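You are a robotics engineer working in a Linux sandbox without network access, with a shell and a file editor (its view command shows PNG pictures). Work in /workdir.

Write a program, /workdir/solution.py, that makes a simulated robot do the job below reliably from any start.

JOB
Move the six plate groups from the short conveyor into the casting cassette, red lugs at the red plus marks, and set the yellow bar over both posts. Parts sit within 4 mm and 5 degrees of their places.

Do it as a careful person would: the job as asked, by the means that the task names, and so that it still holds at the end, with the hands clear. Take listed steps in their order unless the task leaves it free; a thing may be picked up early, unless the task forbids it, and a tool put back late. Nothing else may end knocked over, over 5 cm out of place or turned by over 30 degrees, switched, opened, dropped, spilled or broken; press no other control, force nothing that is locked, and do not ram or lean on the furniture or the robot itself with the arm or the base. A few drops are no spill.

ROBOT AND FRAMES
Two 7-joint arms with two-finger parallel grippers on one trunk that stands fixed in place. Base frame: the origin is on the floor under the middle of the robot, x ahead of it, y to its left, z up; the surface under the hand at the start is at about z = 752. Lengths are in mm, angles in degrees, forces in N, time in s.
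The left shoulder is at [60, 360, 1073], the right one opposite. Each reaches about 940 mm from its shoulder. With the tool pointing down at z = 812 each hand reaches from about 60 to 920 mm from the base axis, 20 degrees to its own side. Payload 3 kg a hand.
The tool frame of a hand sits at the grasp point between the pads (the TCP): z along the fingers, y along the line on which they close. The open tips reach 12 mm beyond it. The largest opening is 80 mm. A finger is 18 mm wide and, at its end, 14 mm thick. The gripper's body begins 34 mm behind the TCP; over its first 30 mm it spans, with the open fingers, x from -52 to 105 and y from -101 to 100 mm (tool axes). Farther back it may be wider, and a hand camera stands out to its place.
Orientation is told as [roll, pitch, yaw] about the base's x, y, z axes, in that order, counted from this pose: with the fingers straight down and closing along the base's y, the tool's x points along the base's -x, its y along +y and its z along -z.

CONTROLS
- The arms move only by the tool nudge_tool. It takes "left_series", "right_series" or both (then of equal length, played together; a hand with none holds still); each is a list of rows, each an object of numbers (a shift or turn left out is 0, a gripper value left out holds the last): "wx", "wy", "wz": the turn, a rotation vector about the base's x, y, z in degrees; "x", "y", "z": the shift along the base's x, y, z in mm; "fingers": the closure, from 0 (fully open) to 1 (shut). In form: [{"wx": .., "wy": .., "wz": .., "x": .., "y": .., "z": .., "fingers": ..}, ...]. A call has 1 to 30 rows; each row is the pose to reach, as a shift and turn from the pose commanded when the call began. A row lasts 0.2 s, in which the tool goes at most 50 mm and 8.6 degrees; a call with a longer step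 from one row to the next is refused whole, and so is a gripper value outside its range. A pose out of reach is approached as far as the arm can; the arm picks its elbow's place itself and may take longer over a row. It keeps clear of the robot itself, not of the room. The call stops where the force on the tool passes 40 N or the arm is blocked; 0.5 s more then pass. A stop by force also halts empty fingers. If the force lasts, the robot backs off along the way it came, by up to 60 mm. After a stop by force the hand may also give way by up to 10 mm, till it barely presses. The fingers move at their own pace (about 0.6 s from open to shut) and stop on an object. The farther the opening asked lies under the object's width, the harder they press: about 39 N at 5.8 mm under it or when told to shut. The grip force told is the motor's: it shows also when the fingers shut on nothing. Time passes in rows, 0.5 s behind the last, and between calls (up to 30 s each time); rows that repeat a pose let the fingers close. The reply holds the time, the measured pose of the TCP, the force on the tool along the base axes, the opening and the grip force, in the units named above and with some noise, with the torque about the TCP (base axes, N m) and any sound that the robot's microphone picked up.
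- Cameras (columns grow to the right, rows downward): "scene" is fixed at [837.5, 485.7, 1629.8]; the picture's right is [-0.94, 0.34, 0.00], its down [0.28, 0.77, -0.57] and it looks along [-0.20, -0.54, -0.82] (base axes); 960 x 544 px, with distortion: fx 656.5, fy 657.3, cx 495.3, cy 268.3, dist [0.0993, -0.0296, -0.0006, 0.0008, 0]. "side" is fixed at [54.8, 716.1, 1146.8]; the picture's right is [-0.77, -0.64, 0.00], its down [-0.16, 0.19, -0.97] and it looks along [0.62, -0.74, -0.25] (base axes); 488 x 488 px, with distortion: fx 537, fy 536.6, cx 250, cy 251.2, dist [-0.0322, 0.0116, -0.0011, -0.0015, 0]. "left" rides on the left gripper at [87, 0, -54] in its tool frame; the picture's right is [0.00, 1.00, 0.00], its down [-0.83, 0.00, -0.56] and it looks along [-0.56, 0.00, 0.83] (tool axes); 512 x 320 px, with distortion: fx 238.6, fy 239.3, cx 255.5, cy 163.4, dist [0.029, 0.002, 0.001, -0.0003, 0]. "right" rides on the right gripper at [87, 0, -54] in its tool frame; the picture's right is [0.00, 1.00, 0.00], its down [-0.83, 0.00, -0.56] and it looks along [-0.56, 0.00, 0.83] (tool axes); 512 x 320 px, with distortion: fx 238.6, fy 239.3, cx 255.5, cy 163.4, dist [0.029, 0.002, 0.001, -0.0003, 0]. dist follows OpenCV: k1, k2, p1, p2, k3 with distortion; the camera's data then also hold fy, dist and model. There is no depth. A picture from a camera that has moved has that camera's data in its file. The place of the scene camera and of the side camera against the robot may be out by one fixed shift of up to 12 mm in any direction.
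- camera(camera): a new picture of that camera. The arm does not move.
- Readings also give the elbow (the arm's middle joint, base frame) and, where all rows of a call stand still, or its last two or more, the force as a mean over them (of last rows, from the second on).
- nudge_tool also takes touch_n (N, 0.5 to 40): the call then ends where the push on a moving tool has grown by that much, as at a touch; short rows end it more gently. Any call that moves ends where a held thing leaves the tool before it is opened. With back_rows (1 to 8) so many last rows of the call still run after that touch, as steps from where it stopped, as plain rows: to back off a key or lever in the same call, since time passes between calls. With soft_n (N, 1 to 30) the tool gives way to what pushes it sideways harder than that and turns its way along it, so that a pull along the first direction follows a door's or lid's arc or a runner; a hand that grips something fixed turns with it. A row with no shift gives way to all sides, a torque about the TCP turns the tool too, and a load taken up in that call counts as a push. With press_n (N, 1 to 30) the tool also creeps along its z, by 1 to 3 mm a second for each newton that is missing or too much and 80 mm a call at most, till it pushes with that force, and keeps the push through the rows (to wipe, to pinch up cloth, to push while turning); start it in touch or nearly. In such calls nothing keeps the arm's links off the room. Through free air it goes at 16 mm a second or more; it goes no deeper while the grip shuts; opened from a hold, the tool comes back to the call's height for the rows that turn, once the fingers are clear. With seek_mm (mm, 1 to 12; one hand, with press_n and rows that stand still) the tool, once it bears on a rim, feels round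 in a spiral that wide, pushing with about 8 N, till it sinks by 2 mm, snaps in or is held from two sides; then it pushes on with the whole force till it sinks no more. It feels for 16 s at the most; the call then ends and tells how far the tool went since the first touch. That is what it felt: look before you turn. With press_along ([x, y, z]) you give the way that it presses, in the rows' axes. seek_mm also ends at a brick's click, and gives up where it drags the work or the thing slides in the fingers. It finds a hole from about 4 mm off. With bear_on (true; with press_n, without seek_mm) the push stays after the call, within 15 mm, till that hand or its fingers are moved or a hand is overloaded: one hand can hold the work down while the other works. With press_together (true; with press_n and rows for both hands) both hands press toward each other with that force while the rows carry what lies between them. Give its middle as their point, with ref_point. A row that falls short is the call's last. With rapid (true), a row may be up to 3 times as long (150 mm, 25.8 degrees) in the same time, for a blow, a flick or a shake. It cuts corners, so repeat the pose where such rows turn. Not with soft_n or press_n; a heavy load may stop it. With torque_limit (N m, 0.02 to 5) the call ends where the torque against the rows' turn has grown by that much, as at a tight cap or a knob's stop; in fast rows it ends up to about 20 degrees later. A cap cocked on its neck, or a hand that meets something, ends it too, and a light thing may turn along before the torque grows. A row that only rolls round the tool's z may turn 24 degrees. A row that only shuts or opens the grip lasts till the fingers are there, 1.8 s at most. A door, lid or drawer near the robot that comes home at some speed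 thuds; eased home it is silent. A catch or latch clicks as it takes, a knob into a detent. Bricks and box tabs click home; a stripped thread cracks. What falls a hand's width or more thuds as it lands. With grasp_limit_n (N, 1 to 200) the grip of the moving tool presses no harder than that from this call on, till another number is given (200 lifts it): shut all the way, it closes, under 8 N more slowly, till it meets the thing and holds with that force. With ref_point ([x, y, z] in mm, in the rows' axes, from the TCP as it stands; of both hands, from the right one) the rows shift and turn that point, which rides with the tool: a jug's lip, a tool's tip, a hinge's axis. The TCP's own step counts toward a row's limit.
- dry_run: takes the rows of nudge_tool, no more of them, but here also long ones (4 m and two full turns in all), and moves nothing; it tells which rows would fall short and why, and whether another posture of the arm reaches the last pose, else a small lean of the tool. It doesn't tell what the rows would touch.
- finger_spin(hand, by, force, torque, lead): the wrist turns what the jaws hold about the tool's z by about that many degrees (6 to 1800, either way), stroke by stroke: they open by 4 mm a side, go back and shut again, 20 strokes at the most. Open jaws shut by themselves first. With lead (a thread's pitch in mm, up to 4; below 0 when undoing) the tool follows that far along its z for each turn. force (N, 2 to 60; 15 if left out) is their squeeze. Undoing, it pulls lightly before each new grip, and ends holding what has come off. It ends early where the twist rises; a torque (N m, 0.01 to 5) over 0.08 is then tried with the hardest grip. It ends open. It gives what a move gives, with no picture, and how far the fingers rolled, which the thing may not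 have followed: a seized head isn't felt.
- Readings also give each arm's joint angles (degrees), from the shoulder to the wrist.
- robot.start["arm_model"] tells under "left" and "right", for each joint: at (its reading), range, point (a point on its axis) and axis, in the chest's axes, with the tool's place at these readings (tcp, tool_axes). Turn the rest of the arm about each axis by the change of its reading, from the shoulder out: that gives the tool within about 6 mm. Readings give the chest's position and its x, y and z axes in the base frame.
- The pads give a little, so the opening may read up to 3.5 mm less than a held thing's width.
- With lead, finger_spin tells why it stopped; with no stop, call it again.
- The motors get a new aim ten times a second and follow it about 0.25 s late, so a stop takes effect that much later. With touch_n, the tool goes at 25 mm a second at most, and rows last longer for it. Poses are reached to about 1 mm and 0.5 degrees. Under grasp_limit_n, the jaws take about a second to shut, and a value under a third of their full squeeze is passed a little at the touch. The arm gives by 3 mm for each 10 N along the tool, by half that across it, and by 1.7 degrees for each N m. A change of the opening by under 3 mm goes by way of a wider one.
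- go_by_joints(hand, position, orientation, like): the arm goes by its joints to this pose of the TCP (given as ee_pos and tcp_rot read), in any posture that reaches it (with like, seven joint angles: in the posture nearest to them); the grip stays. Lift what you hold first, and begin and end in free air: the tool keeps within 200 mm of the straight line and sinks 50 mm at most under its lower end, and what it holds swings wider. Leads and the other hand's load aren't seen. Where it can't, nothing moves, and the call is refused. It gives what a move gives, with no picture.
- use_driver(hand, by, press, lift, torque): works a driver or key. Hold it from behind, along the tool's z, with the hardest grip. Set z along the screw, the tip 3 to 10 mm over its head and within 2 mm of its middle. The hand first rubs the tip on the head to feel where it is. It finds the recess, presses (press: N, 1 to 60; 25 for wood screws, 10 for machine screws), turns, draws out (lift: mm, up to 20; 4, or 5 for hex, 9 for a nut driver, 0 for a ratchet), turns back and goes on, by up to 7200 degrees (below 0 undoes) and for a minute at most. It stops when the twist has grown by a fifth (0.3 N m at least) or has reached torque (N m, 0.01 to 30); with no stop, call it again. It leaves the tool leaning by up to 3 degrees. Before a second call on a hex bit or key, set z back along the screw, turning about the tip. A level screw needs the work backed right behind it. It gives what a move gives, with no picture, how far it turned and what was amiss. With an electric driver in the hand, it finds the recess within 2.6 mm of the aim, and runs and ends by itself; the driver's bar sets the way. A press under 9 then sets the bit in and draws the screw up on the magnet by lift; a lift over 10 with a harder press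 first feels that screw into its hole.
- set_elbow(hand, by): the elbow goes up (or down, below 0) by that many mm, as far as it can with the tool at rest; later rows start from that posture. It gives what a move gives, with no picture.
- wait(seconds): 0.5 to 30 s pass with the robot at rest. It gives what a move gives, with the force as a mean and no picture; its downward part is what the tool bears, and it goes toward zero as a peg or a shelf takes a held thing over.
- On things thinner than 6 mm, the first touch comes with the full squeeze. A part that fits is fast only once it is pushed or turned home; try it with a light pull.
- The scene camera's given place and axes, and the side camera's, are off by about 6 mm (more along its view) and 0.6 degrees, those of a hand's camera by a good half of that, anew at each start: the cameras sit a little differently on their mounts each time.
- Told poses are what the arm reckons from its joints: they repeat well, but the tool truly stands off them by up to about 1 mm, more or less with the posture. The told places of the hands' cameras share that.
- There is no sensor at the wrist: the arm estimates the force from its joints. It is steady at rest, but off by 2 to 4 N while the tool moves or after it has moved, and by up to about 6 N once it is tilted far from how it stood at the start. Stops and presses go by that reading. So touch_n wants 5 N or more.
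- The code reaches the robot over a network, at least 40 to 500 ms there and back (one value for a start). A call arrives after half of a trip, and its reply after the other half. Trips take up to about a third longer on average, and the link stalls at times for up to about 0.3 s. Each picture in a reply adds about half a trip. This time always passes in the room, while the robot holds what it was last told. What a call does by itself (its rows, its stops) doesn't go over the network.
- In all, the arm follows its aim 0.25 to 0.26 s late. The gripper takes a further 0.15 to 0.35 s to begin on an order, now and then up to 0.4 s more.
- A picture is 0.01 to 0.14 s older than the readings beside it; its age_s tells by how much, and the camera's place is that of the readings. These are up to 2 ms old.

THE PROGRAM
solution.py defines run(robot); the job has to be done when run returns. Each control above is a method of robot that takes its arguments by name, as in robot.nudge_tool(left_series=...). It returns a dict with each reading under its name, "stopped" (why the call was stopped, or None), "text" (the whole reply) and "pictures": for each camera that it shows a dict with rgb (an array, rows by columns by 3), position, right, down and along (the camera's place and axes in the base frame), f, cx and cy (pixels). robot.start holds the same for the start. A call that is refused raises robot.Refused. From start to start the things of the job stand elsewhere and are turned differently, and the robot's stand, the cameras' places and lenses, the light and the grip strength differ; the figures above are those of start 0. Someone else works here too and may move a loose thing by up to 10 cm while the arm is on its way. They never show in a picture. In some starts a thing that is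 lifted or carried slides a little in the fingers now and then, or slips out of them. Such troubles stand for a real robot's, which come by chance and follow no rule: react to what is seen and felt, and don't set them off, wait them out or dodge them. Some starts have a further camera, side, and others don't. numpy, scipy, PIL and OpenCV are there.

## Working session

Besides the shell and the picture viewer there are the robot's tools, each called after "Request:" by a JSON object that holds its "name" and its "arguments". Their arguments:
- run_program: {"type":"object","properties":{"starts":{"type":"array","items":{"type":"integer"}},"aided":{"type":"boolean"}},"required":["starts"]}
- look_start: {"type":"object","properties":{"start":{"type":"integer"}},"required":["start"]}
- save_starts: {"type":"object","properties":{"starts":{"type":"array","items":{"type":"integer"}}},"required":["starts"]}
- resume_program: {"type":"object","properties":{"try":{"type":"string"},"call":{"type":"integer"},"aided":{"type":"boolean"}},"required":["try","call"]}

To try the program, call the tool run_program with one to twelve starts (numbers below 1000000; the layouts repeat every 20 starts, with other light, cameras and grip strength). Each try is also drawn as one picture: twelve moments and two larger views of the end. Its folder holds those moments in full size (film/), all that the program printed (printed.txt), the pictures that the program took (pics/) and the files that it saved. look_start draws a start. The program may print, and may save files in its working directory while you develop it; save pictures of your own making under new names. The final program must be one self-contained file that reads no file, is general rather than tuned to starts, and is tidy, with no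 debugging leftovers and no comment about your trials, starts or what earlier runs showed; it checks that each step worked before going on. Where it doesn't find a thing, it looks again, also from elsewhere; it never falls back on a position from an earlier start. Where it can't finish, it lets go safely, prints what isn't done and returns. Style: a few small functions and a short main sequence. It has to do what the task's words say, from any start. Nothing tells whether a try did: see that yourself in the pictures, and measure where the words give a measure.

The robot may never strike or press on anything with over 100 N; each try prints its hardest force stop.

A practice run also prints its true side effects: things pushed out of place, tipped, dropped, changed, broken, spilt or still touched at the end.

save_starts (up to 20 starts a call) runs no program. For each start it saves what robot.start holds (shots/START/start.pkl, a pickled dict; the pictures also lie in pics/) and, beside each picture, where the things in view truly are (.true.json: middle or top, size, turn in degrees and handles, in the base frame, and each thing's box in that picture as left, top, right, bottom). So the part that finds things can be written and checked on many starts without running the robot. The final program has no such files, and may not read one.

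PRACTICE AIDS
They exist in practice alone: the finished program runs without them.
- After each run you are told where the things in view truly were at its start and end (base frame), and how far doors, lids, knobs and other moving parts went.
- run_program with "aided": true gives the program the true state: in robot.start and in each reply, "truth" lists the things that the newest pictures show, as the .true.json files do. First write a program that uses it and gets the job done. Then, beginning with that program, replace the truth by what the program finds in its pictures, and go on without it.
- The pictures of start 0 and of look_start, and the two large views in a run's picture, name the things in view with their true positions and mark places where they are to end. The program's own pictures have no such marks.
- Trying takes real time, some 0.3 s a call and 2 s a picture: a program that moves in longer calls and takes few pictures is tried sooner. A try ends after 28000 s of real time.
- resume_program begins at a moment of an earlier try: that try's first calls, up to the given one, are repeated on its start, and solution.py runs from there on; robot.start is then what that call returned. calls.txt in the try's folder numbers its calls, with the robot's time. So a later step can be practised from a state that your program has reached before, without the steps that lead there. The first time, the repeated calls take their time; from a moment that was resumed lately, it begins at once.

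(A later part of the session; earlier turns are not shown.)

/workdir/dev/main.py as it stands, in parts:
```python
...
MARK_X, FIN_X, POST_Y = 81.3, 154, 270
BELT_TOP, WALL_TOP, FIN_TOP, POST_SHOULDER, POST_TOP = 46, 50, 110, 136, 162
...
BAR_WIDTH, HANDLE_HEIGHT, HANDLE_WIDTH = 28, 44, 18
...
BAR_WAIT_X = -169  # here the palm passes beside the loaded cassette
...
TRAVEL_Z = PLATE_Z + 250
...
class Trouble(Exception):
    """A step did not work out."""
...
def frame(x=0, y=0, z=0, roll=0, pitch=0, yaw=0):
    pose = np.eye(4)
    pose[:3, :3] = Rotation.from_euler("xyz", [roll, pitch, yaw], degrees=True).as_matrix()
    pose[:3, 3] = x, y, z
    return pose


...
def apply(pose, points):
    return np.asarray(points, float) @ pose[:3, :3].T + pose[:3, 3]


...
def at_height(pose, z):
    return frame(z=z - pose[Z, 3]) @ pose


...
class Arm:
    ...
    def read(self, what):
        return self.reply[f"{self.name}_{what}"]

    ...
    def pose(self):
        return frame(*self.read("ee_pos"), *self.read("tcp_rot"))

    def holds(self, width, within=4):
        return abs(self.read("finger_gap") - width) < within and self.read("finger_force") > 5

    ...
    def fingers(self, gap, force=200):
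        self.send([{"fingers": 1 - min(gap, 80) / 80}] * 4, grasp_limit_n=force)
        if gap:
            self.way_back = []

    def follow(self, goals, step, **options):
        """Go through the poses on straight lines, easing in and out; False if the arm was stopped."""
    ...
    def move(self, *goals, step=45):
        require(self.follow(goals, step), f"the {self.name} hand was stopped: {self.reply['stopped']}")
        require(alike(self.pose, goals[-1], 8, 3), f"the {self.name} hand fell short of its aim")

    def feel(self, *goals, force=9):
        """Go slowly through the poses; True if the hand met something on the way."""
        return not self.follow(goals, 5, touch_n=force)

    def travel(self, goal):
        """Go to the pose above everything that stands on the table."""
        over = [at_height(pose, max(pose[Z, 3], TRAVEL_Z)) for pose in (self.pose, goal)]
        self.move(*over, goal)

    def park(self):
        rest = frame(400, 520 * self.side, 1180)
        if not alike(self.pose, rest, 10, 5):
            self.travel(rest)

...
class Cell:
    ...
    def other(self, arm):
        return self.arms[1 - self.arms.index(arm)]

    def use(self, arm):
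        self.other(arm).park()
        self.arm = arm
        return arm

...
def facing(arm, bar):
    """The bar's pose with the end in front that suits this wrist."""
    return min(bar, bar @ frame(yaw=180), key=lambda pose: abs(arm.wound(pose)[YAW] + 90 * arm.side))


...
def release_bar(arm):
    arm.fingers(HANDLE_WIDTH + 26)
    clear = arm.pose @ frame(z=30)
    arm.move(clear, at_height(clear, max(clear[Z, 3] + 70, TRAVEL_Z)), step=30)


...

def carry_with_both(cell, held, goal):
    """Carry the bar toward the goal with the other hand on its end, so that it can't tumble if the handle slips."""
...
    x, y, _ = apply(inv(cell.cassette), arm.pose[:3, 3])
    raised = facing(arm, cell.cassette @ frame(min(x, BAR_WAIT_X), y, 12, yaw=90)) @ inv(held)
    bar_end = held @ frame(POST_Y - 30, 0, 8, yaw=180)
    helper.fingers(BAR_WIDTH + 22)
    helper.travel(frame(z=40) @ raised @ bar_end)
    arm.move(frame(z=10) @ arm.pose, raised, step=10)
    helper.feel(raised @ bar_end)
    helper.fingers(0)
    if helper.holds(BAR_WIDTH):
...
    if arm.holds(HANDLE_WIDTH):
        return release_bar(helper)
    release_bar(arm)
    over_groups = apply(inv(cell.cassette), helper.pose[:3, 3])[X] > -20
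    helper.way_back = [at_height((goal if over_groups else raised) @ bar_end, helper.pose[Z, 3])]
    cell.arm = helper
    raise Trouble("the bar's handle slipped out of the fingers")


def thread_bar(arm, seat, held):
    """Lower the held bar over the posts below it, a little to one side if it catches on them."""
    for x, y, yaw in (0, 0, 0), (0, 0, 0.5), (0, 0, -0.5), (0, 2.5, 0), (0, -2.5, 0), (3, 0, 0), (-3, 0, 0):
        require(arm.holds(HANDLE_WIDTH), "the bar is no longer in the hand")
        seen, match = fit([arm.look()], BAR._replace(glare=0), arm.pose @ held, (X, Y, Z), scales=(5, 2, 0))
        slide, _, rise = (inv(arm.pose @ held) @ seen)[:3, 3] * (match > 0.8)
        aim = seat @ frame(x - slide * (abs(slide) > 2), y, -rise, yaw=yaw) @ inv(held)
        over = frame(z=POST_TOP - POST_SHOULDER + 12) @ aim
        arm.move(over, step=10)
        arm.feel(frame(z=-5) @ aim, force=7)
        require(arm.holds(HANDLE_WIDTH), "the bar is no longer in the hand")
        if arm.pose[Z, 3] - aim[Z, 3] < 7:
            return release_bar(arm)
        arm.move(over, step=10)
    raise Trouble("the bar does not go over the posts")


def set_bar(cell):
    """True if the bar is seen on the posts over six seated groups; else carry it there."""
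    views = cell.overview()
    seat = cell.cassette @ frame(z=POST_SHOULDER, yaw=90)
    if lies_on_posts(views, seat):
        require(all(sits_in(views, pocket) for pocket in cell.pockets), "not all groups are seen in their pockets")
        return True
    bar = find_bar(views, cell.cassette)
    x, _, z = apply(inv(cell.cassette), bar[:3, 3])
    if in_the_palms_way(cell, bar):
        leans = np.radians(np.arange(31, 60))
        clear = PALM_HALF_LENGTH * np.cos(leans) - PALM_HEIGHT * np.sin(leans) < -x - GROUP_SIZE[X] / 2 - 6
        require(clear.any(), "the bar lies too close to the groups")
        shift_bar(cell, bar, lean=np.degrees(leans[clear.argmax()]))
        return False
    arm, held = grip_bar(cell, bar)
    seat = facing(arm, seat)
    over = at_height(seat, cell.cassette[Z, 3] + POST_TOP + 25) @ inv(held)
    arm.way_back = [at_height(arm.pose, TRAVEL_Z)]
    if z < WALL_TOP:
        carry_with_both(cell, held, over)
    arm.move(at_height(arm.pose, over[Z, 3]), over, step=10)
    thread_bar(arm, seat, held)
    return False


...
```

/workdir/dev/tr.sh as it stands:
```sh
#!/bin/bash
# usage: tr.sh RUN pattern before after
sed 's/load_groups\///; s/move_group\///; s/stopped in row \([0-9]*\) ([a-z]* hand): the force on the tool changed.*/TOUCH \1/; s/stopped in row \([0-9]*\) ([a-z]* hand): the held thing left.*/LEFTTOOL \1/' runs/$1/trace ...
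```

Request:
{"name": "run_program", "arguments": {"starts": [0,13,1099,7,15,10], "aided": true}}

```text
start 0: the program ran to its end; ended at 771 s after 245 calls; force stops 0; side effects: none; picture: runs/042_start0/film.png
truly, at the start (base frame, mm): red-tipped plate group middle [765.0, 250.0, 873.0], turned 0.0 degrees; red-tipped plate group middle [765.0, 150.0, 873.0], turned 0.0 degrees; red-tipped plate group middle [765.0, 50.0, 873.0], turned 0.0 degrees; red-tipped plate group middle [762.0, -49.0, 873.0], turned 1.0 degrees; red-tipped plate group middle [765.0, -150.0, 873.0], turned 0.0 degrees; red-tipped plate group middle [765.0, -250.0, 873.0], turned 0.0 degrees; hold-down bar middle [440.0, -13.0, 766.0], turned -92.0 degrees; cell link middle [575.0, 495.0, 751.0], turned 0.0 degrees; cell link middle [575.0, 545.0, 751.0], turned 0.0 degrees; cell link middle [575.0, 595.0, 751.0], turned 0.0 degrees; motorcycle battery cover middle [695.0, 595.0, 753.0], turned -90.0 degrees; leaflet middle [976.0, 0.0, 1073.0], turned -90.0 degrees; blue lead middle [590.0, -522.0, 749.0]; blue connector middle [725.0, -520.0, 756.0], turned 180.0 degrees; cell link middle [575.0, 645.0, 751.0], turned 0.0 degrees
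truly, at the end (base frame, mm): red-tipped plate group middle [575.0, 200.0, 827.0], turned 0.0 degrees; red-tipped plate group middle [576.0, 120.0, 827.0], turned -180.0 degrees; red-tipped plate group middle [575.0, 40.0, 827.0], turned 0.0 degrees; red-tipped plate group middle [575.0, -40.0, 827.0], turned 179.0 degrees; red-tipped plate group middle [576.0, -120.0, 827.0], turned -1.0 degrees; red-tipped plate group middle [576.0, -201.0, 827.0], turned 180.0 degrees; hold-down bar middle [575.0, 0.0, 914.0], turned -90.0 degrees; blue connector middle [455.0, -520.0, 756.0], turned 0.0 degrees; red connector middle [445.0, -575.0, 756.0], turned 0.0 degrees; push-in vent plug middle [480.0, 633.0, 758.0], turned -90.0 degrees
Looking again: the bar's handle slipped out of the fingers
Looking again: the bar's handle slipped out of the fingers
Done: six groups sit in the cassette and the bar lies over both posts.
cpu 60 pictures 60

start 13: the program ran to its end; ended at 995 s after 311 calls; force stops 0; side effects: none; picture: runs/042_start13/film.png
truly, at the start (base frame, mm): red-tipped plate group middle [665.0, 250.0, 873.0], turned 0.0 degrees; red-tipped plate group middle [665.0, 150.0, 873.0], turned 0.0 degrees; red-tipped plate group middle [665.0, 50.0, 873.0], turned 0.0 degrees; red-tipped plate group middle [665.0, -50.0, 873.0], turned 0.0 degrees; red-tipped plate group middle [665.0, -150.0, 873.0], turned 0.0 degrees; red-tipped plate group middle [665.0, -250.0, 873.0], turned 0.0 degrees; hold-down bar middle [332.0, 2.0, 766.0], turned -91.0 degrees; red connector middle [345.0, -575.0, 756.0], turned 0.0 degrees; blue connector middle [355.0, -520.0, 756.0], turned 0.0 degrees; red lead middle [480.0, -577.0, 749.0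]; blue lead middle [490.0, -522.0, 749.0]; red connector middle [615.0, -575.0, 756.0], turned 180.0 degrees; cell link middle [475.0, 495.0, 751.0], turned 0.0 degrees; leaflet middle [876.0, 0.0, 1073.0], turned -90.0 degrees; blue connector middle [625.0, -520.0, 756.0], turned 180.0 degrees; cell link middle [475.0, 545.0, 751.0], turned 0.0 degrees
truly, at the end (base frame, mm): red-tipped plate group middle [474.0, 200.0, 827.0], turned 0.0 degrees; red-tipped plate group middle [476.0, 119.0, 827.0], turned -180.0 degrees; red-tipped plate group middle [474.0, 41.0, 827.0], turned 0.0 degrees; red-tipped plate group middle [474.0, -40.0, 827.0], turned 180.0 degrees; red-tipped plate group middle [475.0, -121.0, 827.0], turned 0.0 degrees; red-tipped plate group middle [475.0, -201.0, 827.0], turned -180.0 degrees; hold-down bar middle [475.0, 1.0, 914.0], turned -90.0 degrees; blue connector middle [355.0, -520.0, 756.0], turned 0.0 degrees; red connector middle [345.0, -575.0, 756.0], turned 0.0 degrees; push-in vent plug middle [380.0, 632.0, 758.0], turned -90.0 degrees; cell link middle [475.0, 545.0, 751.0], turned 0.0 degrees; cell link middle [475.0, 495.0, 751.0], turned 0.0 degrees; blue lead middle [490.0, -522.0, 749.0]; red lead middle [480.0, -577.0, 749.0]; cell link middle [475.0, 595.0, 751.0], turned 0.0 degrees
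Looking again: the bar's handle slipped out of the fingers
Looking again: the left hand fell short of its aim
Looking again: the left hand fell short of its aim
Looking again: the left hand fell short of its aim
Looking again: the bar's handle slipped out of the fingers
Done: six groups sit in the cassette and the bar lies over both posts.
cpu 64 pictures 69

start 1099: the program ran to its end; ended at 922 s after 292 calls; force stops 0; side effects: none; picture: runs/042_start1099/film.png
truly, at the start (base frame, mm): red-tipped plate group middle [665.0, 200.0, 873.0], turned 0.0 degrees; red-tipped plate group middle [665.0, 100.0, 873.0], turned 0.0 degrees; red-tipped plate group middle [665.0, 0.0, 873.0], turned 0.0 degrees; red-tipped plate group middle [665.0, -100.0, 873.0], turned 0.0 degrees; red-tipped plate group middle [665.0, -200.0, 873.0], turned 0.0 degrees; red-tipped plate group middle [665.0, -300.0, 873.0], turned 0.0 degrees; hold-down bar middle [338.0, -23.0, 766.0], turned -91.0 degrees; cell link middle [475.0, 445.0, 751.0], turned 0.0 degrees; cell link middle [475.0, 495.0, 751.0], turned 0.0 degrees; leaflet middle [870.0, -47.0, 1073.0], turned -90.0 degrees; motorcycle battery cover middle [595.0, 545.0, 753.0], turned -90.0 degrees; cell link middle [475.0, 545.0, 751.0], turned 0.0 degrees
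truly, at the end (base frame, mm): red-tipped plate group middle [475.0, 150.0, 827.0], turned 0.0 degrees; red-tipped plate group middle [476.0, 69.0, 827.0], turned 180.0 degrees; red-tipped plate group middle [475.0, -10.0, 827.0], turned 0.0 degrees; red-tipped plate group middle [474.0, -91.0, 827.0], turned 180.0 degrees; red-tipped plate group middle [476.0, -170.0, 827.0], turned -1.0 degrees; red-tipped plate group middle [474.0, -250.0, 827.0], turned 180.0 degrees; hold-down bar middle [475.0, -51.0, 914.0], turned -90.0 degrees; push-in vent plug middle [380.0, 583.0, 758.0], turned -90.0 degrees; blue connector middle [355.0, -570.0, 756.0], turned 0.0 degrees; red connector middle [345.0, -625.0, 756.0], turned 0.0 degrees; cell link middle [475.0, 495.0, 751.0], turned 0.0 degrees; cell link middle [475.0, 545.0, 751.0], turned 0.0 degrees; blue lead middle [490.0, -572.0, 749.0]; cell link middle [475.0, 445.0, 751.0], turned 0.0 degrees; cell link middle [475.0, 595.0, 751.0], turned 0.0 degrees
Looking again: the right hand was stopped: stopped in row 8 (right hand): the held thing left the tool; the commanded pose is now the measured one
Looking again: the left hand was stopped: stopped in row 8 (left hand): the held thing left the tool; the commanded pose is now the measured one
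Looking again: the left hand was stopped: stopped in row 8 (left hand): the held thing left the tool; the commanded pose is now the measured one
Looking again: the left hand was stopped: stopped in row 8 (left hand): the held thing left the tool; the commanded pose is now the measured one
Looking again: the bar's handle slipped out of the fingers
Looking again: the bar's handle slipped out of the fingers
Done: six groups sit in the cassette and the bar lies over both posts.
cpu 201 pictures 74

start 7: the program ran to its end; ended at 708 s after 254 calls; force stops 0; side effects: none; picture: runs/042_start7/film.png
truly, at the start (base frame, mm): red-tipped plate group middle [665.0, 200.0, 873.0], turned 0.0 degrees; red-tipped plate group middle [665.0, 100.0, 873.0], turned 0.0 degrees; red-tipped plate group middle [665.0, 0.0, 873.0], turned 0.0 degrees; red-tipped plate group middle [665.0, -100.0, 873.0], turned 0.0 degrees; red-tipped plate group middle [665.0, -200.0, 873.0], turned 0.0 degrees; red-tipped plate group middle [665.0, -300.0, 873.0], turned 0.0 degrees; hold-down bar middle [325.0, -136.0, 766.0], turned -91.0 degrees; cell link middle [475.0, 445.0, 751.0], turned 0.0 degrees; cell link middle [475.0, 495.0, 751.0], turned 0.0 degrees
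truly, at the end (base frame, mm): red-tipped plate group middle [476.0, 151.0, 827.0], turned 0.0 degrees; red-tipped plate group middle [475.0, 71.0, 827.0], turned 180.0 degrees; red-tipped plate group middle [475.0, -9.0, 827.0], turned 0.0 degrees; red-tipped plate group middle [476.0, -89.0, 827.0], turned 179.0 degrees; red-tipped plate group middle [475.0, -170.0, 827.0], turned 0.0 degrees; red-tipped plate group middle [475.0, -250.0, 827.0], turned -180.0 degrees; hold-down bar middle [475.0, -50.0, 914.0], turned -90.0 degrees; push-in vent plug middle [380.0, 583.0, 758.0], turned -90.0 degrees; blue connector middle [355.0, -570.0, 756.0], turned 0.0 degrees; cell link middle [475.0, 545.0, 751.0], turned 0.0 degrees; cell link middle [475.0, 495.0, 751.0], turned 0.0 degrees; red connector middle [345.0, -625.0, 756.0], turned 0.0 degrees; cell link middle [475.0, 595.0, 751.0], turned 0.0 degrees; cell link middle [475.0, 445.0, 751.0], turned 0.0 degrees; blue lead middle [490.0, -572.0, 749.0]
Looking again: the bar's handle slipped out of the fingers
Looking again: the bar's handle slipped out of the fingers
Done: six groups sit in the cassette and the bar lies over both posts.
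cpu 63 pictures 60

start 15: the program ran to its end; ended at 510 s after 173 calls; force stops 0; side effects: none; picture: runs/042_start15/film.png
truly, at the start (base frame, mm): red-tipped plate group middle [615.0, 150.0, 873.0], turned 0.0 degrees; red-tipped plate group middle [615.0, 50.0, 873.0], turned 0.0 degrees; red-tipped plate group middle [615.0, -50.0, 873.0], turned 0.0 degrees; red-tipped plate group middle [615.0, -150.0, 873.0], turned 0.0 degrees; red-tipped plate group middle [615.0, -250.0, 873.0], turned 0.0 degrees; red-tipped plate group middle [615.0, -350.0, 873.0], turned 0.0 degrees; hold-down bar middle [270.0, -97.0, 766.0], turned -91.0 degrees; leaflet middle [828.0, -102.0, 1073.0], turned -91.0 degrees
truly, at the end (base frame, mm): red-tipped plate group middle [425.0, 100.0, 827.0], turned 0.0 degrees; red-tipped plate group middle [426.0, 19.0, 827.0], turned 180.0 degrees; red-tipped plate group middle [426.0, -60.0, 827.0], turned 0.0 degrees; red-tipped plate group middle [425.0, -140.0, 827.0], turned 180.0 degrees; red-tipped plate group middle [425.0, -219.0, 827.0], turned 0.0 degrees; red-tipped plate group middle [426.0, -299.0, 827.0], turned 180.0 degrees; hold-down bar middle [425.0, -99.0, 914.0], turned -90.0 degrees; push-in vent plug middle [330.0, 533.0, 758.0], turned -90.0 degrees; cell link middle [425.0, 495.0, 751.0], turned 0.0 degrees; cell link middle [425.0, 545.0, 751.0], turned 0.0 degrees; cell link middle [425.0, 445.0, 751.0], turned 0.0 degrees; cell link middle [425.0, 595.0, 751.0], turned 0.0 degrees; blue connector middle [305.0, -620.0, 756.0], turned 0.0 degrees; blue lead middle [440.0, -622.0, 749.0]; cell link middle [425.0, 395.0, 751.0], turned 0.0 degrees
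Done: six groups sit in the cassette and the bar lies over both posts.
cpu 51 pictures 44

start 10: the program ran to its end; ended at 626 s after 224 calls; force stops 0; side effects: none; picture: runs/042_start10/film.png
truly, at the start (base frame, mm): red-tipped plate group middle [665.0, 300.0, 873.0], turned 0.0 degrees; red-tipped plate group middle [665.0, 200.0, 873.0], turned 0.0 degrees; red-tipped plate group middle [665.0, 100.0, 873.0], turned 0.0 degrees; red-tipped plate group middle [665.0, 0.0, 873.0], turned 0.0 degrees; red-tipped plate group middle [665.0, -100.0, 873.0], turned 0.0 degrees; red-tipped plate group middle [665.0, -200.0, 873.0], turned 0.0 degrees; hold-down bar middle [342.0, -18.0, 766.0], turned -89.0 degrees; leaflet middle [879.0, 43.0, 1073.0], turned -91.0 degrees; blue connector middle [625.0, -470.0, 756.0], turned 180.0 degrees
truly, at the end (base frame, mm): red-tipped plate group middle [475.0, 251.0, 827.0], turned 0.0 degrees; red-tipped plate group middle [476.0, 171.0, 827.0], turned -180.0 degrees; red-tipped plate group middle [475.0, 90.0, 827.0], turned 0.0 degrees; red-tipped plate group middle [475.0, 11.0, 827.0], turned 180.0 degrees; red-tipped plate group middle [475.0, -69.0, 827.0], turned 0.0 degrees; red-tipped plate group middle [474.0, -149.0, 827.0], turned -180.0 degrees; hold-down bar middle [475.0, 49.0, 914.0], turned -90.0 degrees; red connector middle [345.0, -525.0, 756.0], turned 0.0 degrees; blue connector middle [355.0, -470.0, 756.0], turned 0.0 degrees; red lead middle [480.0, -527.0, 749.0]; cell link middle [475.0, 545.0, 751.0], turned 0.0 degrees; blue lead middle [490.0, -472.0, 749.0]; cell link middle [475.0, 595.0, 751.0], turned 0.0 degrees
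Looking again: the bar's handle slipped out of the fingers
Looking again: the bar's handle slipped out of the fingers
Done: six groups sit in the cassette and the bar lies over both posts.
cpu 54 pictures 54
```

```bash
cd /workdir; dev/tr.sh 042_start13 '.' | awk '/DROP at/{f=1} f' | grep -v "'red-'\|picture\|find_bar\|lies_on" | sed 's/set_bar\///' | sed -n 1,110p | cut -c1-150; echo; dev/tr.sh 042_start15 'carry_with|thread_bar|release_bar' 0 1 | cut -c1-170
```

```text
   DROP at row 23 [-140.    2.  231.]
500.7 #154 carry_with_both left n30 [364.6, 2.2, 982.8] [-0.1, 0.1, -90.0] F [0.4, 0.1, 0.4] gap 33.9 0.0 DROP by the wrapper 
      with right [364.2, -238.2, 946.8] [-0.2, 0.0, 90.2] F [-1.9, 1.2, -2.4] gap 27.8 38.3
      truth ('hold', (364.0, -10.0, 873.0), -90.0, 22)
502.8 #155 carry_with_both/release_bar left n4 [364.6, 2.2, 982.8] [-0.1, 0.1, -90.0] F [0.3, 0.1, 0.3] gap 43.8 0.1  
505.5 #156 carry_with_both/release_bar left n9 [364.6, 1.4, 1082.9] [-0.1, 0.1, -90.0] F [0.1, 0.2, -0.8] gap 43.8 0.1  
507.0 #157  right n3 [364.1, -238.2, 946.8] [-0.3, -0.1, 90.1] F [-2.3, 2.1, -3.6] gap 27.8 38.1  
509.6 #158  right n9 [304.6, -237.6, 947.0] [0.0, -0.4, 89.8] F [1.0, -1.0, -2.1] gap 27.8 37.9  
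      truth ('hold', (306.0, -9.0, 873.0), -90.0, 22)
517.2 #159  right n30 [303.6, -238.0, 806.0] [0.0, 0.1, 90.0] F [-1.1, 1.3, -1.7] gap 27.8 37.5  
      truth ('hold', (303.0, 1.0, 797.0), -90.0, 6)
519.9 #160  right n9 [304.6, -237.6, 772.3] [0.0, 0.1, 89.9] F [-0.2, 1.3, -1.9] gap 27.8 37.8  
      truth ('hold', (305.0, 2.0, 779.0), -90.0, 3)
522.5 #161  right n4 [304.5, -237.5, 772.4] [0.0, 0.1, 89.9] F [0.0, 1.1, -0.7] gap 43.8 0.2  
      truth ('hold', (305.0, -1.0, 766.0), -90.0, 0)
526.4 #162  right n15 [304.1, -237.6, 1051.7] [0.0, 0.1, 89.9] F [-0.1, 0.4, -1.1] gap 43.8 0.0  
531.5 #163 set_bar left n21 [400.0, 520.2, 1180.6] [-0.2, -0.2, 0.1] F [0.3, -0.1, -1.2] gap 43.8 0.1  
536.8 #164 set_bar right n22 [544.5, -210.2, 1172.3] [0.0, 7.9, 0.2] F [0.3, 1.6, 0.0] gap 43.8 0.0  
540.6 #166 set_bar right n12 [474.1, -200.5, 1282.0] [0.3, 10.1, -0.4] F [0.3, -1.5, -0.6] gap 43.8 0.0  
545.5 #168 set_bar right n17 [400.2, -519.9, 1180.2] [-0.2, 0.0, 0.2] F [0.7, 0.0, -0.6] gap 43.8 0.0  
549.8 #169 set_bar left n17 [544.0, 209.5, 1171.8] [0.1, 8.3, 0.1] F [-0.2, -0.3, -0.6] gap 43.8 0.0  
553.6 #171 set_bar left n12 [474.5, 199.1, 1282.1] [0.0, 9.9, -0.3] F [0.9, -0.6, -1.0] gap 43.8 0.1  
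561.0 #173 grip_bar left n17 [400.0, 520.5, 1180.0] [-0.2, -0.1, 0.1] F [0.7, -0.1, -0.2] gap 43.8 0.1  
562.6 #174 grip_bar right n4 [400.2, -519.9, 1180.2] [-0.1, 0.0, 0.2] F [-0.1, 0.1, -0.1] gap 43.8 0.1  
568.1 #175 grip_bar right n23 [303.6, -1.7, 914.1] [0.0, -0.2, 90.2] F [-0.1, 0.5, 0.3] gap 43.8 0.0  
   fit grip_bar/confirm_bar/fit yellow 0.98 centre [304.3, -0.6, 766.0] [0.0, 0.0, 90.0] moved [0.7, -0.6, 0.0, 0.0, 0.0, -0.1]
571.4 #177 grip_bar right n9 [304.6, -0.2, 813.7] [0.1, 0.0, 89.8] F [-0.6, -1.0, -0.4] gap 43.8 0.2  
574.1 #178 grip_bar right n9 [304.4, -0.7, 783.7] [-0.3, 0.0, 90.1] F [-2.5, 1.3, 1.0] gap 43.8 0.0  
576.2 #179 grip_bar right n4 [304.4, -0.7, 783.7] [-0.2, 0.0, 90.1] F [-1.6, 1.0, 0.7] gap 18.0 37.8  
578.2 #180 carry_with_both left n4 [400.1, 520.6, 1179.8] [-0.2, -0.1, 0.1] F [0.5, -1.2, -0.6] gap 49.9 0.1  
584.9 #181 carry_with_both left n25 [304.3, 239.0, 869.5] [0.3, -0.1, -90.1] F [0.7, 0.3, -1.0] gap 49.9 0.1  {'left hand out of reach, approa': 'row 
      truth ('hold', (304.0, -1.0, 766.0), -90.0, 0)
586.4 #182  right n3 [303.9, -0.7, 783.5] [-0.2, 0.0, 90.0] F [-0.5, 1.1, -0.5] gap 18.0 37.7  
591.0 #183  right n15 [304.1, -1.0, 1001.9] [-0.2, 0.8, 90.2] F [-2.2, 0.3, -6.9] gap 18.0 37.4  
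      truth ('hold', (304.0, -6.0, 983.0), -90.0, 16)
598.0 #184  right n30 [304.1, -0.4, 858.6] [-0.4, -0.1, 90.1] F [-1.8, -0.2, -2.1] gap 18.0 38.3  
      truth ('hold', (304.0, -5.0, 840.0), -90.0, 15)
602.1 #185  right n19 [304.4, -0.7, 786.6] [-0.2, 0.4, 90.2] F [0.7, 0.1, -4.3] gap 18.0 38.3 TOUCH 16
604.2 #186  right n4 [304.3, -0.7, 786.6] [-0.1, -0.1, 90.2] F [-0.6, 0.6, 0.9] gap 33.9 0.2  
607.9 #187  right n14 [304.7, -0.7, 1052.0] [-0.2, 0.2, 90.2] F [-2.1, 0.7, -0.5] gap 33.9 0.0  
613.4 #188 set_bar left n23 [399.9, 519.6, 1180.0] [0.2, 0.1, -0.1] F [0.3, 0.4, -1.4] gap 49.9 0.0  
618.7 #189 set_bar right n22 [489.3, -150.1, 1172.3] [-0.3, 7.8, 0.3] F [-0.7, 0.6, -1.0] gap 33.9 0.0  
622.6 #191 set_bar right n12 [419.1, -140.6, 1282.1] [0.1, 10.1, -0.2] F [-0.3, 1.1, -1.5] gap 33.9 0.1  
627.7 #193 set_bar right n18 [399.7, -519.9, 1179.7] [0.3, 0.3, 0.0] F [-1.5, -0.9, -0.6] gap 33.9 0.1  
632.2 #194 set_bar left n18 [489.0, 150.1, 1172.2] [-0.1, 7.7, 0.0] F [-1.1, 0.0, -1.1] gap 49.9 0.0  
636.0 #196 set_bar left n12 [419.7, 139.8, 1281.6] [-0.1, 10.1, 0.2] F [-0.9, 0.7, -0.4] gap 49.9 0.1  
643.5 #198 grip_bar left n18 [400.0, 520.3, 1179.7] [0.1, 0.0, -0.1] F [-0.9, -0.1, -0.8] gap 49.9 0.2  
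645.5 #199 grip_bar right n4 [399.7, -519.9, 1179.7] [0.3, 0.3, 0.0] F [-0.3, 0.9, -1.5] gap 43.8 0.1  
651.0 #200 grip_bar right n23 [303.2, -1.5, 914.4] [0.0, -0.1, 90.0] F [-0.5, 0.1, -0.8] gap 43.8 0.0  
   fit grip_bar/confirm_bar/fit yellow 0.98 centre [303.8, -1.1, 766.0] [0.0, 0.0, 90.1] moved [0.2, -0.6, 0.0, 0.0, 0.0, -0.1]
654.4 #202 grip_bar right n9 [303.8, -0.8, 813.8] [0.0, -0.2, 90.0] F [-1.5, 0.2, 1.1] gap 43.8 0.0  
657.0 #203 grip_bar right n9 [304.3, -1.2, 783.5] [0.0, -0.1, 90.4] F [-0.3, 0.8, -1.2] gap 43.8 0.1  
659.1 #204 grip_bar right n4 [304.1, -1.2, 783.6] [0.0, -0.2, 90.3] F [-0.3, 1.3, -1.6] gap 18.0 37.6  
660.8 #205 carry_with_both left n4 [400.1, 520.3, 1179.7] [0.1, 0.0, -0.1] F [-0.2, -0.7, -0.5] gap 49.9 0.1  
666.2 #206 carry_with_both left n25 [304.5, 238.5, 838.5] [-0.1, 0.3, -90.1] F [1.1, -0.5, -0.9] gap 49.9 0.1  {'left hand out of reach, approa': 'row
      truth ('hold', (304.0, -1.0, 766.0), -89.0, 0)
667.7 #207  right n3 [304.2, -1.3, 783.6] [0.0, -0.1, 90.5] F [-1.1, 0.0, -0.4] gap 18.0 37.7  
671.6 #208  right n15 [303.4, -1.8, 1001.6] [0.0, 0.4, 90.4] F [0.8, 0.3, -7.3] gap 18.0 38.2  
      truth ('hold', (304.0, -10.0, 983.0), -90.0, 24)
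678.5 #209  right n30 [303.7, -1.1, 857.6] [0.1, 0.0, 90.0] F [0.6, 0.5, -3.0] gap 18.0 37.7  
      truth ('hold', (304.0, -7.0, 837.0), -90.0, 14)
682.5 #210  right n19 [303.3, -0.5, 787.5] [0.0, 0.3, 90.0] F [-0.9, 0.5, -3.6] gap 18.0 38.5 TOUCH 16
      truth ('hold', (304.0, -2.0, 766.0), -90.0, 0)
684.4 #211  right n4 [303.1, -0.7, 787.5] [0.1, -0.2, 90.0] F [-1.0, -0.3, -1.2] gap 33.9 0.0  
      truth ('hold', (303.0, -2.0, 766.0), -90.0, 0)
688.2 #212  right n14 [303.4, -0.9, 1052.0] [-0.1, 0.0, 90.0] F [-1.1, 1.5, 0.5] gap 33.9 0.1  
693.9 #213 set_bar left n24 [400.1, 520.2, 1180.1] [0.0, 0.0, -0.2] F [-0.1, 0.0, -1.0] gap 49.9 0.0  
699.1 #214 set_bar right n22 [534.5, -170.4, 1172.6] [0.0, 7.8, 0.3] F [-2.0, -0.1, -1.2] gap 33.9 0.0  
703.0 #216 set_bar right n12 [464.0, -160.2, 1281.5] [-0.1, 9.9, -0.1] F [0.1, 1.6, -1.2] gap 33.9 0.0  
708.0 #218 set_bar right n18 [400.0, -520.1, 1180.3] [0.0, 0.3, -0.2] F [0.0, -0.4, -1.0] gap 33.9 0.1  
712.6 #219 set_bar left n18 [533.8, 169.2, 1172.1] [0.2, 7.9, 0.2] F [0.1, -0.1, -0.8] gap 49.9 0.0  
716.4 #221 set_bar left n12 [464.7, 159.9, 1281.8] [-0.3, 10.1, -0.2] F [-0.6, 0.3, -0.7] gap 49.9 0.1  
723.9 #223 grip_bar left n18 [399.6, 519.6, 1180.3] [-0.1, 0.1, 0.0] F [-0.5, -0.1, -0.9] gap 49.9 0.1  
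726.0 #224 grip_bar right n4 [400.1, -520.0, 1180.3] [0.0, 0.3, -0.2] F [-1.3, 0.6, -0.4] gap 43.8 0.0  
731.5 #225 grip_bar right n23 [301.7, -2.2, 913.8] [0.3, 0.1, 90.0] F [-1.8, 0.7, 0.2] gap 43.8 0.1  
   fit grip_bar/confirm_bar/fit yellow 0.97 centre [302.8, -1.9, 766.0] [0.0, 0.0, 89.9] moved [0.3, -1.0, 0.0, 0.0, 0.0, -0.1]
734.6 #227 grip_bar right n8 [302.9, -2.4, 813.6] [-0.1, -0.3, 90.0] F [0.2, 0.8, 0.0] gap 43.8 0.1  
737.3 #228 grip_bar right n9 [303.1, -1.8, 784.6] [-0.2, 0.1, 90.0] F [-1.2, 0.6, 1.5] gap 43.8 0.1  
739.6 #229 grip_bar right n4 [302.9, -2.0, 784.6] [-0.1, 0.1, 90.0] F [-2.4, -0.8, 1.3] gap 18.0 37.6  
741.2 #230 carry_with_both left n4 [399.9, 520.2, 1180.1] [-0.1, 0.1, 0.0] F [-0.5, -1.2, -0.9] gap 49.9 0.1  
746.9 #231 carry_with_both left n25 [303.0, 237.6, 822.9] [0.2, 0.1, -89.9] F [-0.7, 0.7, -0.2] gap 49.9 0.0  {'left hand out of reach, approa': 'row 
748.4 #232  right n3 [302.7, -2.0, 784.6] [-0.1, 0.1, 90.0] F [-2.1, -0.2, 0.4] gap 18.0 38.2  
752.3 #233  right n15 [303.0, -2.1, 1001.2] [-0.1, 0.7, 90.2] F [-0.3, 0.0, -8.7] gap 18.0 37.6  
      truth ('hold', (303.0, -12.0, 982.0), -90.0, 27)
759.2 #234  right n30 [302.4, -1.5, 857.2] [0.0, 0.2, 90.0] F [-0.4, 2.0, -2.8] gap 18.0 37.9  
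      truth ('hold', (302.0, -8.0, 835.0), -90.0, 14)
763.2 #235  right n19 [303.0, -1.9, 790.1] [0.0, 0.4, 90.0] F [0.3, 0.9, -2.4] gap 18.0 37.8 TOUCH 15
      truth ('hold', (303.0, -4.0, 766.0), -90.0, 0)
765.2 #236  right n4 [302.8, -1.6, 790.2] [0.1, 0.4, 90.0] F [0.1, 1.4, -0.6] gap 33.9 0.0  
      truth ('hold', (303.0, -3.0, 766.0), -90.0, 0)
769.0 #237  right n14 [302.5, -2.0, 1051.4] [-0.1, 0.3, 90.0] F [0.0, 0.2, -1.0] gap 33.9 0.1  
774.6 #238 set_bar left n24 [399.8, 520.1, 1179.6] [0.2, -0.1, 0.2] F [-0.4, -0.2, -0.6] gap 49.9 0.0  
779.9 #239 set_bar right n22 [509.2, -109.8, 1171.7] [0.0, 8.1, 0.1] F [-1.2, 0.2, -0.1] gap 33.9 0.2  
783.8 #241 set_bar right n12 [439.3, -100.3, 1282.1] [0.1, 9.8, -0.1] F [-0.1, -0.3, -0.3] gap 33.9 0.0  
789.0 #243 set_bar right n19 [400.0, -519.9, 1180.3] [-0.1, 0.0, 0.1] F [-0.7, 0.8, -0.5] gap 33.9 0.1  
793.7 #244 set_bar left n19 [509.7, 109.7, 1172.2] [-0.3, 8.0, -0.2] F [0.2, 1.0, -0.3] gap 49.9 0.1  
797.6 #246 set_bar left n12 [438.9, 100.2, 1282.2] [-0.1, 10.2, 0.0] F [-0.1, -0.3, -1.1] gap 49.9 0.0  
805.5 #248 grip_bar left n19 [400.0, 518.9, 1180.1] [0.1, -0.1, 0.0] F [-0.4, -0.2, -0.5] gap 49.9 0.0  
807.4 #249 grip_bar right n4 [399.7, -520.2, 1180.1] [-0.1, 0.0, 0.1] F [-0.4, 0.1, 0.2] gap 43.8 0.0  
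812.9 #250 grip_bar right n23 [301.1, -3.9, 914.4] [-0.1, -0.1, 89.6] F [-0.4, 1.4, -1.2] gap 43.8 0.1  
   fit grip_bar/confirm_bar/fit yellow 0.98 centre [302.2, -3.6, 766.0] [0.0, 0.0, 90.0] moved [0.1, -0.9, 0.0, 0.0, 0.0, -0.1]
816.3 #252 grip_bar right n9 [302.4, -3.2, 813.3] [0.0, 0.0, 90.2] F [-0.5, -0.8, -0.7] gap 43.8 0.1  
819.0 #253 grip_bar right n9 [302.1, -4.1, 784.0] [0.0, 0.0, 90.1] F [-1.0, 0.0, -0.5] gap 43.8 0.1  
821.1 #254 grip_bar right n4 [302.2, -4.2, 784.1] [-0.1, 0.0, 90.0] F [-1.4, 0.2, -0.8] gap 18.0 37.9  
      truth ('hold', (302.0, -3.0, 766.0), -90.0, 0)
822.8 #255 carry_with_both left n4 [400.2, 519.4, 1180.1] [0.1, -0.1, 0.0] F [-0.5, 0.0, 0.0] gap 49.9 0.0  
828.7 #256 carry_with_both left n25 [302.3, 236.0, 812.6] [0.4, 0.1, -90.1] F [-0.7, 0.1, 0.2] gap 49.9 0.0  
831.3 #257 carry_with_both right n9 [302.0, -4.2, 808.4] [-0.1, 0.0, 89.7] F [0.8, 2.2, -5.1] gap 18.0 37.6  
      truth ('hold', (302.0, -3.0, 790.0), -90.0, 0)
834.6 #258 carry_with_both left n12 [302.3, 235.8, 771.9] [-0.1, 0.0, -90.1] F [-0.6, 0.2, -0.2] gap 49.9 0.0  

107.6 #43 make_room/shift_bar/release_bar right n4 [256.0, -96.8, 784.0] [0.1, 0.0, 90.0] F [-0.4, -0.6, 1.0] gap 44.1 0.0  
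111.0 #44 make_room/shift_bar/release_bar right n14 [255.6, -96.9, 1002.0] [0.0, -0.2, 90.0] F [-0.5, 0.8, -0.1] gap 44.1 0.1  
111.0 #45 picture 15 make_room/shift_bar/confirm_bar
--
442.3 #149 set_bar/carry_with_both left n4 [399.9, 519.5, 1179.5] [0.2, 0.5, 0.1] F [0.0, -0.4, -1.0] gap 50.3 0.0  
448.2 #150 set_bar/carry_with_both left n25 [256.9, 142.6, 812.5] [-0.3, -0.1, -90.2] F [0.2, -0.9, 1.6] gap 50.3 0.1  
450.8 #151 set_bar/carry_with_both right n9 [255.7, -97.3, 807.9] [-0.1, 0.0, 89.8] F [-2.0, -0.7, -5.6] gap 17.9 30.0  
      truth ('hold', (256.0, -95.0, 790.0), -90.0, 0)
452.4 #152 set_bar/carry_with_both left n12 [256.4, 143.0, 806.3] [-0.3, -0.1, -90.2] F [-0.3, -1.1, 1.5] gap 50.3 0.1  {'left hand out of reach, approa': "row 4 (row 4: 
454.2 #153 set_bar/carry_with_both left n4 [256.4, 143.1, 806.3] [-0.3, -0.1, -90.2] F [-0.4, -1.9, 1.3] gap 0.0 23.6  
456.3 #154 set_bar/carry_with_both/release_bar left n4 [256.5, 143.1, 806.3] [-0.3, -0.1, -90.2] F [-0.2, -1.9, 1.5] gap 44.5 0.0  
459.7 #155 set_bar/carry_with_both/release_bar left n13 [256.5, 143.1, 1001.4] [-0.2, -0.1, -90.2] F [0.0, -1.0, 0.3] gap 44.5 0.0  
466.4 #156 set_bar right n30 [345.0, -98.6, 982.6] [0.0, 0.0, 89.4] F [-1.8, -0.4, -4.8] gap 17.9 30.3  
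--
469.1 #158 picture 39 set_bar/thread_bar
   fit set_bar/thread_bar/fit yellow 0.94 centre [424.2, -100.6, 965.8] [0.0, 0.0, 89.5] moved [-0.2, 0.7, 1.3, 0.0, 0.0, 0.0]
471.2 #159 set_bar/thread_bar right n5 [425.0, -99.9, 968.3] [0.0, 0.0, 89.9] F [0.5, 0.2, -4.3] gap 17.9 29.9  
      truth ('hold', (425.0, -98.0, 950.0), -90.0, 0)
474.1 #160 set_bar/thread_bar right n12 [424.9, -100.4, 931.6] [0.0, 0.0, 89.9] F [-0.6, -0.8, -2.4] gap 17.9 29.8 TOUCH 11
      truth ('hold', (425.0, -99.0, 914.0), -90.0, 0)
476.0 #161 set_bar/thread_bar/release_bar right n4 [424.9, -100.4, 931.6] [0.0, 0.0, 90.0] F [-0.5, -0.2, 0.8] gap 44.1 0.1  
478.7 #162 set_bar/thread_bar/release_bar right n10 [424.5, -100.3, 1031.9] [0.0, 0.0, 90.0] F [-0.3, -0.8, -1.1] gap 44.1 0.1  
483.6 #163 set_bar left n21 [399.9, 519.9, 1179.9] [0.2, 0.2, 0.0] F [0.7, -2.1, -1.3] gap 44.5 0.1  
```

```bash
cd /workdir && for s in 0 1099 7 10; do echo == $s; dev/tr.sh 042_start$s "DROP at|truth \('hold|with right" | awk '/DROP at/{f=1} f' | grep -v '^--' | cut -c1-140 | head -32; done
```

```text
== 0
   DROP at row 1 [-67.  -5. 231.]
      with right [536.8, -2.4, 983.6] [0.1, 0.0, 89.7] F [0.4, 2.1, 0.1] gap 34.0 0.0
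      truth ('hold', (520.0, -3.0, 937.0), -94.0, 6)
      truth ('hold', (415.0, 0.0, 873.0), -88.0, 22)
      truth ('hold', (415.0, -11.0, 796.0), -88.0, 6)
      truth ('hold', (415.0, -12.0, 777.0), -88.0, 2)
      truth ('hold', (415.0, -9.0, 766.0), -88.0, 0)
      truth ('hold', (418.0, -9.0, 766.0), -88.0, 0)
      truth ('hold', (408.0, -10.0, 767.0), -90.0, 0)
      truth ('hold', (409.0, -10.0, 766.0), -90.0, 0)
      truth ('hold', (408.0, -11.0, 766.0), -90.0, 0)
      truth ('hold', (408.0, -10.0, 766.0), -90.0, 0)
      truth ('hold', (406.0, -10.0, 789.0), -90.0, 1)
      truth ('hold', (406.0, -11.0, 789.0), -90.0, 1)
      with right [495.9, -3.6, 983.0] [0.1, -0.3, 90.1] F [-1.2, 2.9, -3.4] gap 17.8 39.1
      truth ('hold', (496.0, -5.0, 964.0), -90.0, 1)
   DROP at row 5 [-19.  -0. 231.]
      with right [575.2, 0.4, 982.4] [-0.2, -0.2, 90.0] F [-2.0, 1.3, 0.2] gap 34.0 0.1
      truth ('hold', (566.0, -1.0, 939.0), -92.0, 5)
      truth ('hold', (567.0, -1.0, 939.0), -92.0, 5)
      truth ('hold', (566.0, 0.0, 914.0), -92.0, 0)
      truth ('hold', (576.0, 0.0, 965.0), -90.0, 1)
      truth ('hold', (575.0, 0.0, 952.0), -90.0, 0)
      truth ('hold', (575.0, 0.0, 914.0), -90.0, 0)
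== 1099
   DROP at row 23 [-141.   24.  231.]
      with right [361.7, -30.2, 982.9] [0.1, 0.1, 89.7] F [-1.2, 1.3, 0.1] gap 33.9 0.0
      truth ('hold', (360.0, -18.0, 873.0), -91.0, 22)
      truth ('hold', (360.0, -18.0, 874.0), -91.0, 22)
      truth ('hold', (305.0, -10.0, 874.0), -90.0, 22)
      truth ('hold', (303.0, -20.0, 797.0), -90.0, 6)
      truth ('hold', (303.0, -21.0, 779.0), -91.0, 2)
      truth ('hold', (303.0, -18.0, 766.0), -90.0, 0)
      truth ('hold', (302.0, -18.0, 766.0), -91.0, 0)
      truth ('hold', (302.0, -19.0, 790.0), -91.0, 1)
      truth ('hold', (302.0, -18.0, 790.0), -91.0, 1)
      truth ('hold', (302.0, -18.0, 790.0), -90.0, 1)
      with right [388.8, -33.6, 983.2] [-0.1, 0.2, 89.7] F [-2.1, -2.1, -4.3] gap 17.8 41.9
      truth ('hold', (389.0, -33.0, 965.0), -90.0, 0)
   DROP at row 5 [-28.   6. 231.]
      with right [471.7, -48.8, 982.8] [-0.1, 0.2, 89.4] F [-0.9, 0.2, -0.3] gap 33.9 0.0
      truth ('hold', (469.0, -50.0, 954.0), -91.0, 3)
      truth ('hold', (472.0, -51.0, 954.0), -91.0, 3)
      truth ('hold', (473.0, -50.0, 927.0), -91.0, 3)
      truth ('hold', (472.0, -50.0, 927.0), -91.0, 3)
      truth ('hold', (475.0, -51.0, 961.0), -91.0, 1)
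      truth ('hold', (475.0, -51.0, 953.0), -90.0, 1)
      truth ('hold', (475.0, -51.0, 914.0), -90.0, 0)
== 7
   DROP at row 23 [-144.  -73.  231.]
      with right [356.1, -109.9, 982.6] [0.4, -0.3, 90.1] F [-1.3, 1.3, 0.0] gap 33.9 0.2
      truth ('hold', (357.0, -99.0, 873.0), -90.0, 22)
      truth ('hold', (305.0, -125.0, 873.0), -90.0, 22)
      truth ('hold', (303.0, -136.0, 795.0), -90.0, 6)
      truth ('hold', (304.0, -137.0, 779.0), -90.0, 3)
      truth ('hold', (304.0, -134.0, 766.0), -91.0, 0)
      truth ('hold', (303.0, -134.0, 766.0), -91.0, 0)
      truth ('hold', (304.0, -135.0, 779.0), -90.0, 0)
      truth ('hold', (304.0, -134.0, 779.0), -90.0, 0)
      with right [379.9, -95.5, 982.1] [0.0, -0.2, 90.1] F [-2.8, -1.5, -5.1] gap 17.8 40.2
      truth ('hold', (380.0, -96.0, 952.0), -90.0, 0)
   DROP at row 3 [-61. -29. 230.]
      with right [440.4, -66.4, 982.0] [0.1, 0.0, 90.1] F [-0.1, 0.0, -1.5] gap 33.8 0.1
      truth ('hold', (414.0, -67.0, 925.0), -96.0, 6)
      truth ('hold', (315.0, -124.0, 864.0), -87.0, 20)
      truth ('hold', (313.0, -134.0, 787.0), -88.0, 4)
      truth ('hold', (313.0, -134.0, 770.0), -88.0, 1)
      truth ('hold', (313.0, -134.0, 766.0), -88.0, 0)
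      truth ('hold', (315.0, -134.0, 766.0), -88.0, 0)
      truth ('hold', (308.0, -133.0, 767.0), -90.0, 1)
      truth ('hold', (309.0, -133.0, 766.0), -90.0, 0)
      truth ('hold', (308.0, -133.0, 766.0), -90.0, 0)
      truth ('hold', (308.0, -133.0, 766.0), -89.0, 0)
      truth ('hold', (306.0, -133.0, 790.0), -90.0, 0)
      with right [385.7, -93.7, 982.9] [0.2, 0.0, 90.0] F [-0.8, -0.3, -4.6] gap 17.9 39.9
      truth ('hold', (386.0, -93.0, 965.0), -90.0, 0)
      with right [473.8, -50.3, 982.3] [0.1, -0.2, 90.0] F [-1.1, 0.0, -3.8] gap 17.9 39.8
      truth ('hold', (474.0, -50.0, 965.0), -90.0, 0)
      truth ('hold', (474.0, -49.0, 966.0), -90.0, 0)
      truth ('hold', (475.0, -49.0, 965.0), -90.0, 0)
      truth ('hold', (475.0, -50.0, 952.0), -90.0, 0)
== 10
   DROP at row 23 [-142.  -57.  231.]
      with right [358.3, -235.4, 946.6] [-0.1, -0.7, 90.1] F [-2.8, -0.1, -1.4] gap 28.0 36.1
      truth ('hold', (357.0, -5.0, 876.0), -90.0, 23)
      truth ('hold', (357.0, -6.0, 876.0), -90.0, 23)
      truth ('hold', (305.0, -28.0, 876.0), -90.0, 23)
      truth ('hold', (304.0, -16.0, 800.0), -90.0, 7)
      truth ('hold', (305.0, -16.0, 781.0), -90.0, 3)
      truth ('hold', (305.0, -18.0, 766.0), -90.0, 0)
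      truth ('hold', (306.0, -18.0, 790.0), -90.0, 0)
      truth ('hold', (306.0, -18.0, 789.0), -90.0, 0)
      truth ('hold', (305.0, -18.0, 789.0), -90.0, 0)
      with right [384.9, -224.7, 946.6] [0.1, 0.0, 90.0] F [1.7, -0.5, -0.4] gap 28.0 35.7
      truth ('hold', (385.0, 14.0, 964.0), -90.0, 0)
   DROP at row 5 [-36. -14. 231.]
      with right [465.1, -192.8, 946.6] [0.1, 0.2, 90.8] F [-1.5, -1.4, -2.1] gap 28.0 35.5
      truth ('hold', (461.0, 47.0, 941.0), -89.0, 5)
      truth ('hold', (466.0, 50.0, 940.0), -88.0, 5)
      truth ('hold', (466.0, 49.0, 914.0), -88.0, 0)
      truth ('hold', (475.0, 50.0, 962.0), -90.0, 0)
      truth ('hold', (475.0, 50.0, 950.0), -90.0, 0)
      truth ('hold', (475.0, 49.0, 914.0), -90.0, 0)
```

```bash
cd /workdir && grep -h "out of reach" runs/04[0-2]_*/trace.txt | cut -c1-420; grep -c "out of reach" runs/04[0-2]_*/trace.txt
```

```text
584.9 #181 set_bar/carry_with_both left n25 [304.3, 239.0, 869.5] [0.3, -0.1, -90.1] F [0.7, 0.3, -1.0] gap 49.9 0.1  {'left hand out of reach, approa': 'row 22 (row 22: the arm would meet the other arm; short by 19.0 mm and 0.0 degrees)'}
666.2 #206 set_bar/carry_with_both left n25 [304.5, 238.5, 838.5] [-0.1, 0.3, -90.1] F [1.1, -0.5, -0.9] gap 49.9 0.1  {'left hand out of reach, approa': 'row 23 (row 23: the arm would meet the other arm; short by 13.0 mm and 0.0 degrees)'}
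746.9 #231 set_bar/carry_with_both left n25 [303.0, 237.6, 822.9] [0.2, 0.1, -89.9] F [-0.7, 0.7, -0.2] gap 49.9 0.0  {'left hand out of reach, approa': 'row 24 (row 24: the arm would meet the other arm; short by 11.0 mm and 0.0 degrees)'}
452.4 #152 set_bar/carry_with_both left n12 [256.4, 143.0, 806.3] [-0.3, -0.1, -90.2] F [-0.3, -1.1, 1.5] gap 50.3 0.1  {'left hand out of reach, approa': "row 4 (row 4: the arm would meet the robot's body; short by 7.0 mm and 0.0 degrees)"}
runs/040_start1099/trace.txt:0
runs/040_start11/trace.txt:0
runs/040_start2/trace.txt:0
runs/040_start49/trace.txt:0
runs/041_start0/trace.txt:0
runs/041_start1099/trace.txt:0
runs/041_start13/trace.txt:0
runs/041_start17/trace.txt:0
runs/041_start4/trace.txt:0
runs/041_start49/trace.txt:0
runs/042_start0/trace.txt:0
runs/042_start10/trace.txt:0
runs/042_start1099/trace.txt:0
runs/042_start13/trace.txt:3
runs/042_start15/trace.txt:1
runs/042_start7/trace.txt:0
```

```bash
cd /workdir && python - <<'E'
p='dev/main.py'; s=open(p).read()
def rep(a,b):
    global s
    assert s.count(a)==1,(s.count(a),a)
    s=s.replace(a,b)
i=s.index("def carry_with_both"); j=s.index("def thread_bar")
s=s[:i]+'''def carry_with_both(cell, held, goal):
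    """Carry the bar toward the goal with the other hand, if it gets there, on its end, so that it can't tumble."""
    arm, helper = cell.arm, cell.other(cell.arm)
    x, y, _ = apply(inv(cell.cassette), arm.pose[:3, 3])
    raised = facing(arm, cell.cassette @ frame(min(x, BAR_WAIT_X), y, 12, yaw=90)) @ inv(held)
    bar_end = held @ frame(POST_Y + 5, 0, 8, yaw=180)
    helper.fingers(BAR_WIDTH + 22)
    helper.travel(at_height(raised @ bar_end, TRAVEL_Z))
    helper.follow([frame(z=40) @ raised @ bar_end], 30)
    arm.move(frame(z=10) @ arm.pose, raised, step=10)
    helper.feel(raised @ bar_end)
    helper.fingers(0)
    if helper.holds(BAR_WIDTH):
        arm.follow([at_height(raised, goal[Z, 3]), goal], 10, helpers=[helper])
    if not arm.holds(HANDLE_WIDTH):
        over_posts = apply(inv(cell.cassette), helper.pose[:3, 3])[X] > -20
        helper.way_back = [at_height((goal if over_posts else raised) @ bar_end, helper.pose[Z, 3])]
        release_bar(arm)
        cell.use(helper)
        raise Trouble("the bar's handle slipped out of the fingers")
    release_bar(helper)
    helper.park()


'''+s[j:]
rep('''    arm.way_back = [at_height(arm.pose, TRAVEL_Z)]
    if z < WALL_TOP:
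        carry_with_both(cell, held, over)
''','''    way_back = [at_height(arm.pose, TRAVEL_Z)]
    if z < WALL_TOP:
        carry_with_both(cell, held, over)
    arm.way_back = way_back
''')
open(p,'w').write(s)
E
cat dev/main.py dev/wrap.py > solution.py; python -c "import solution"; awk 'length>120' dev/main.py
```

```text
(no output)
```

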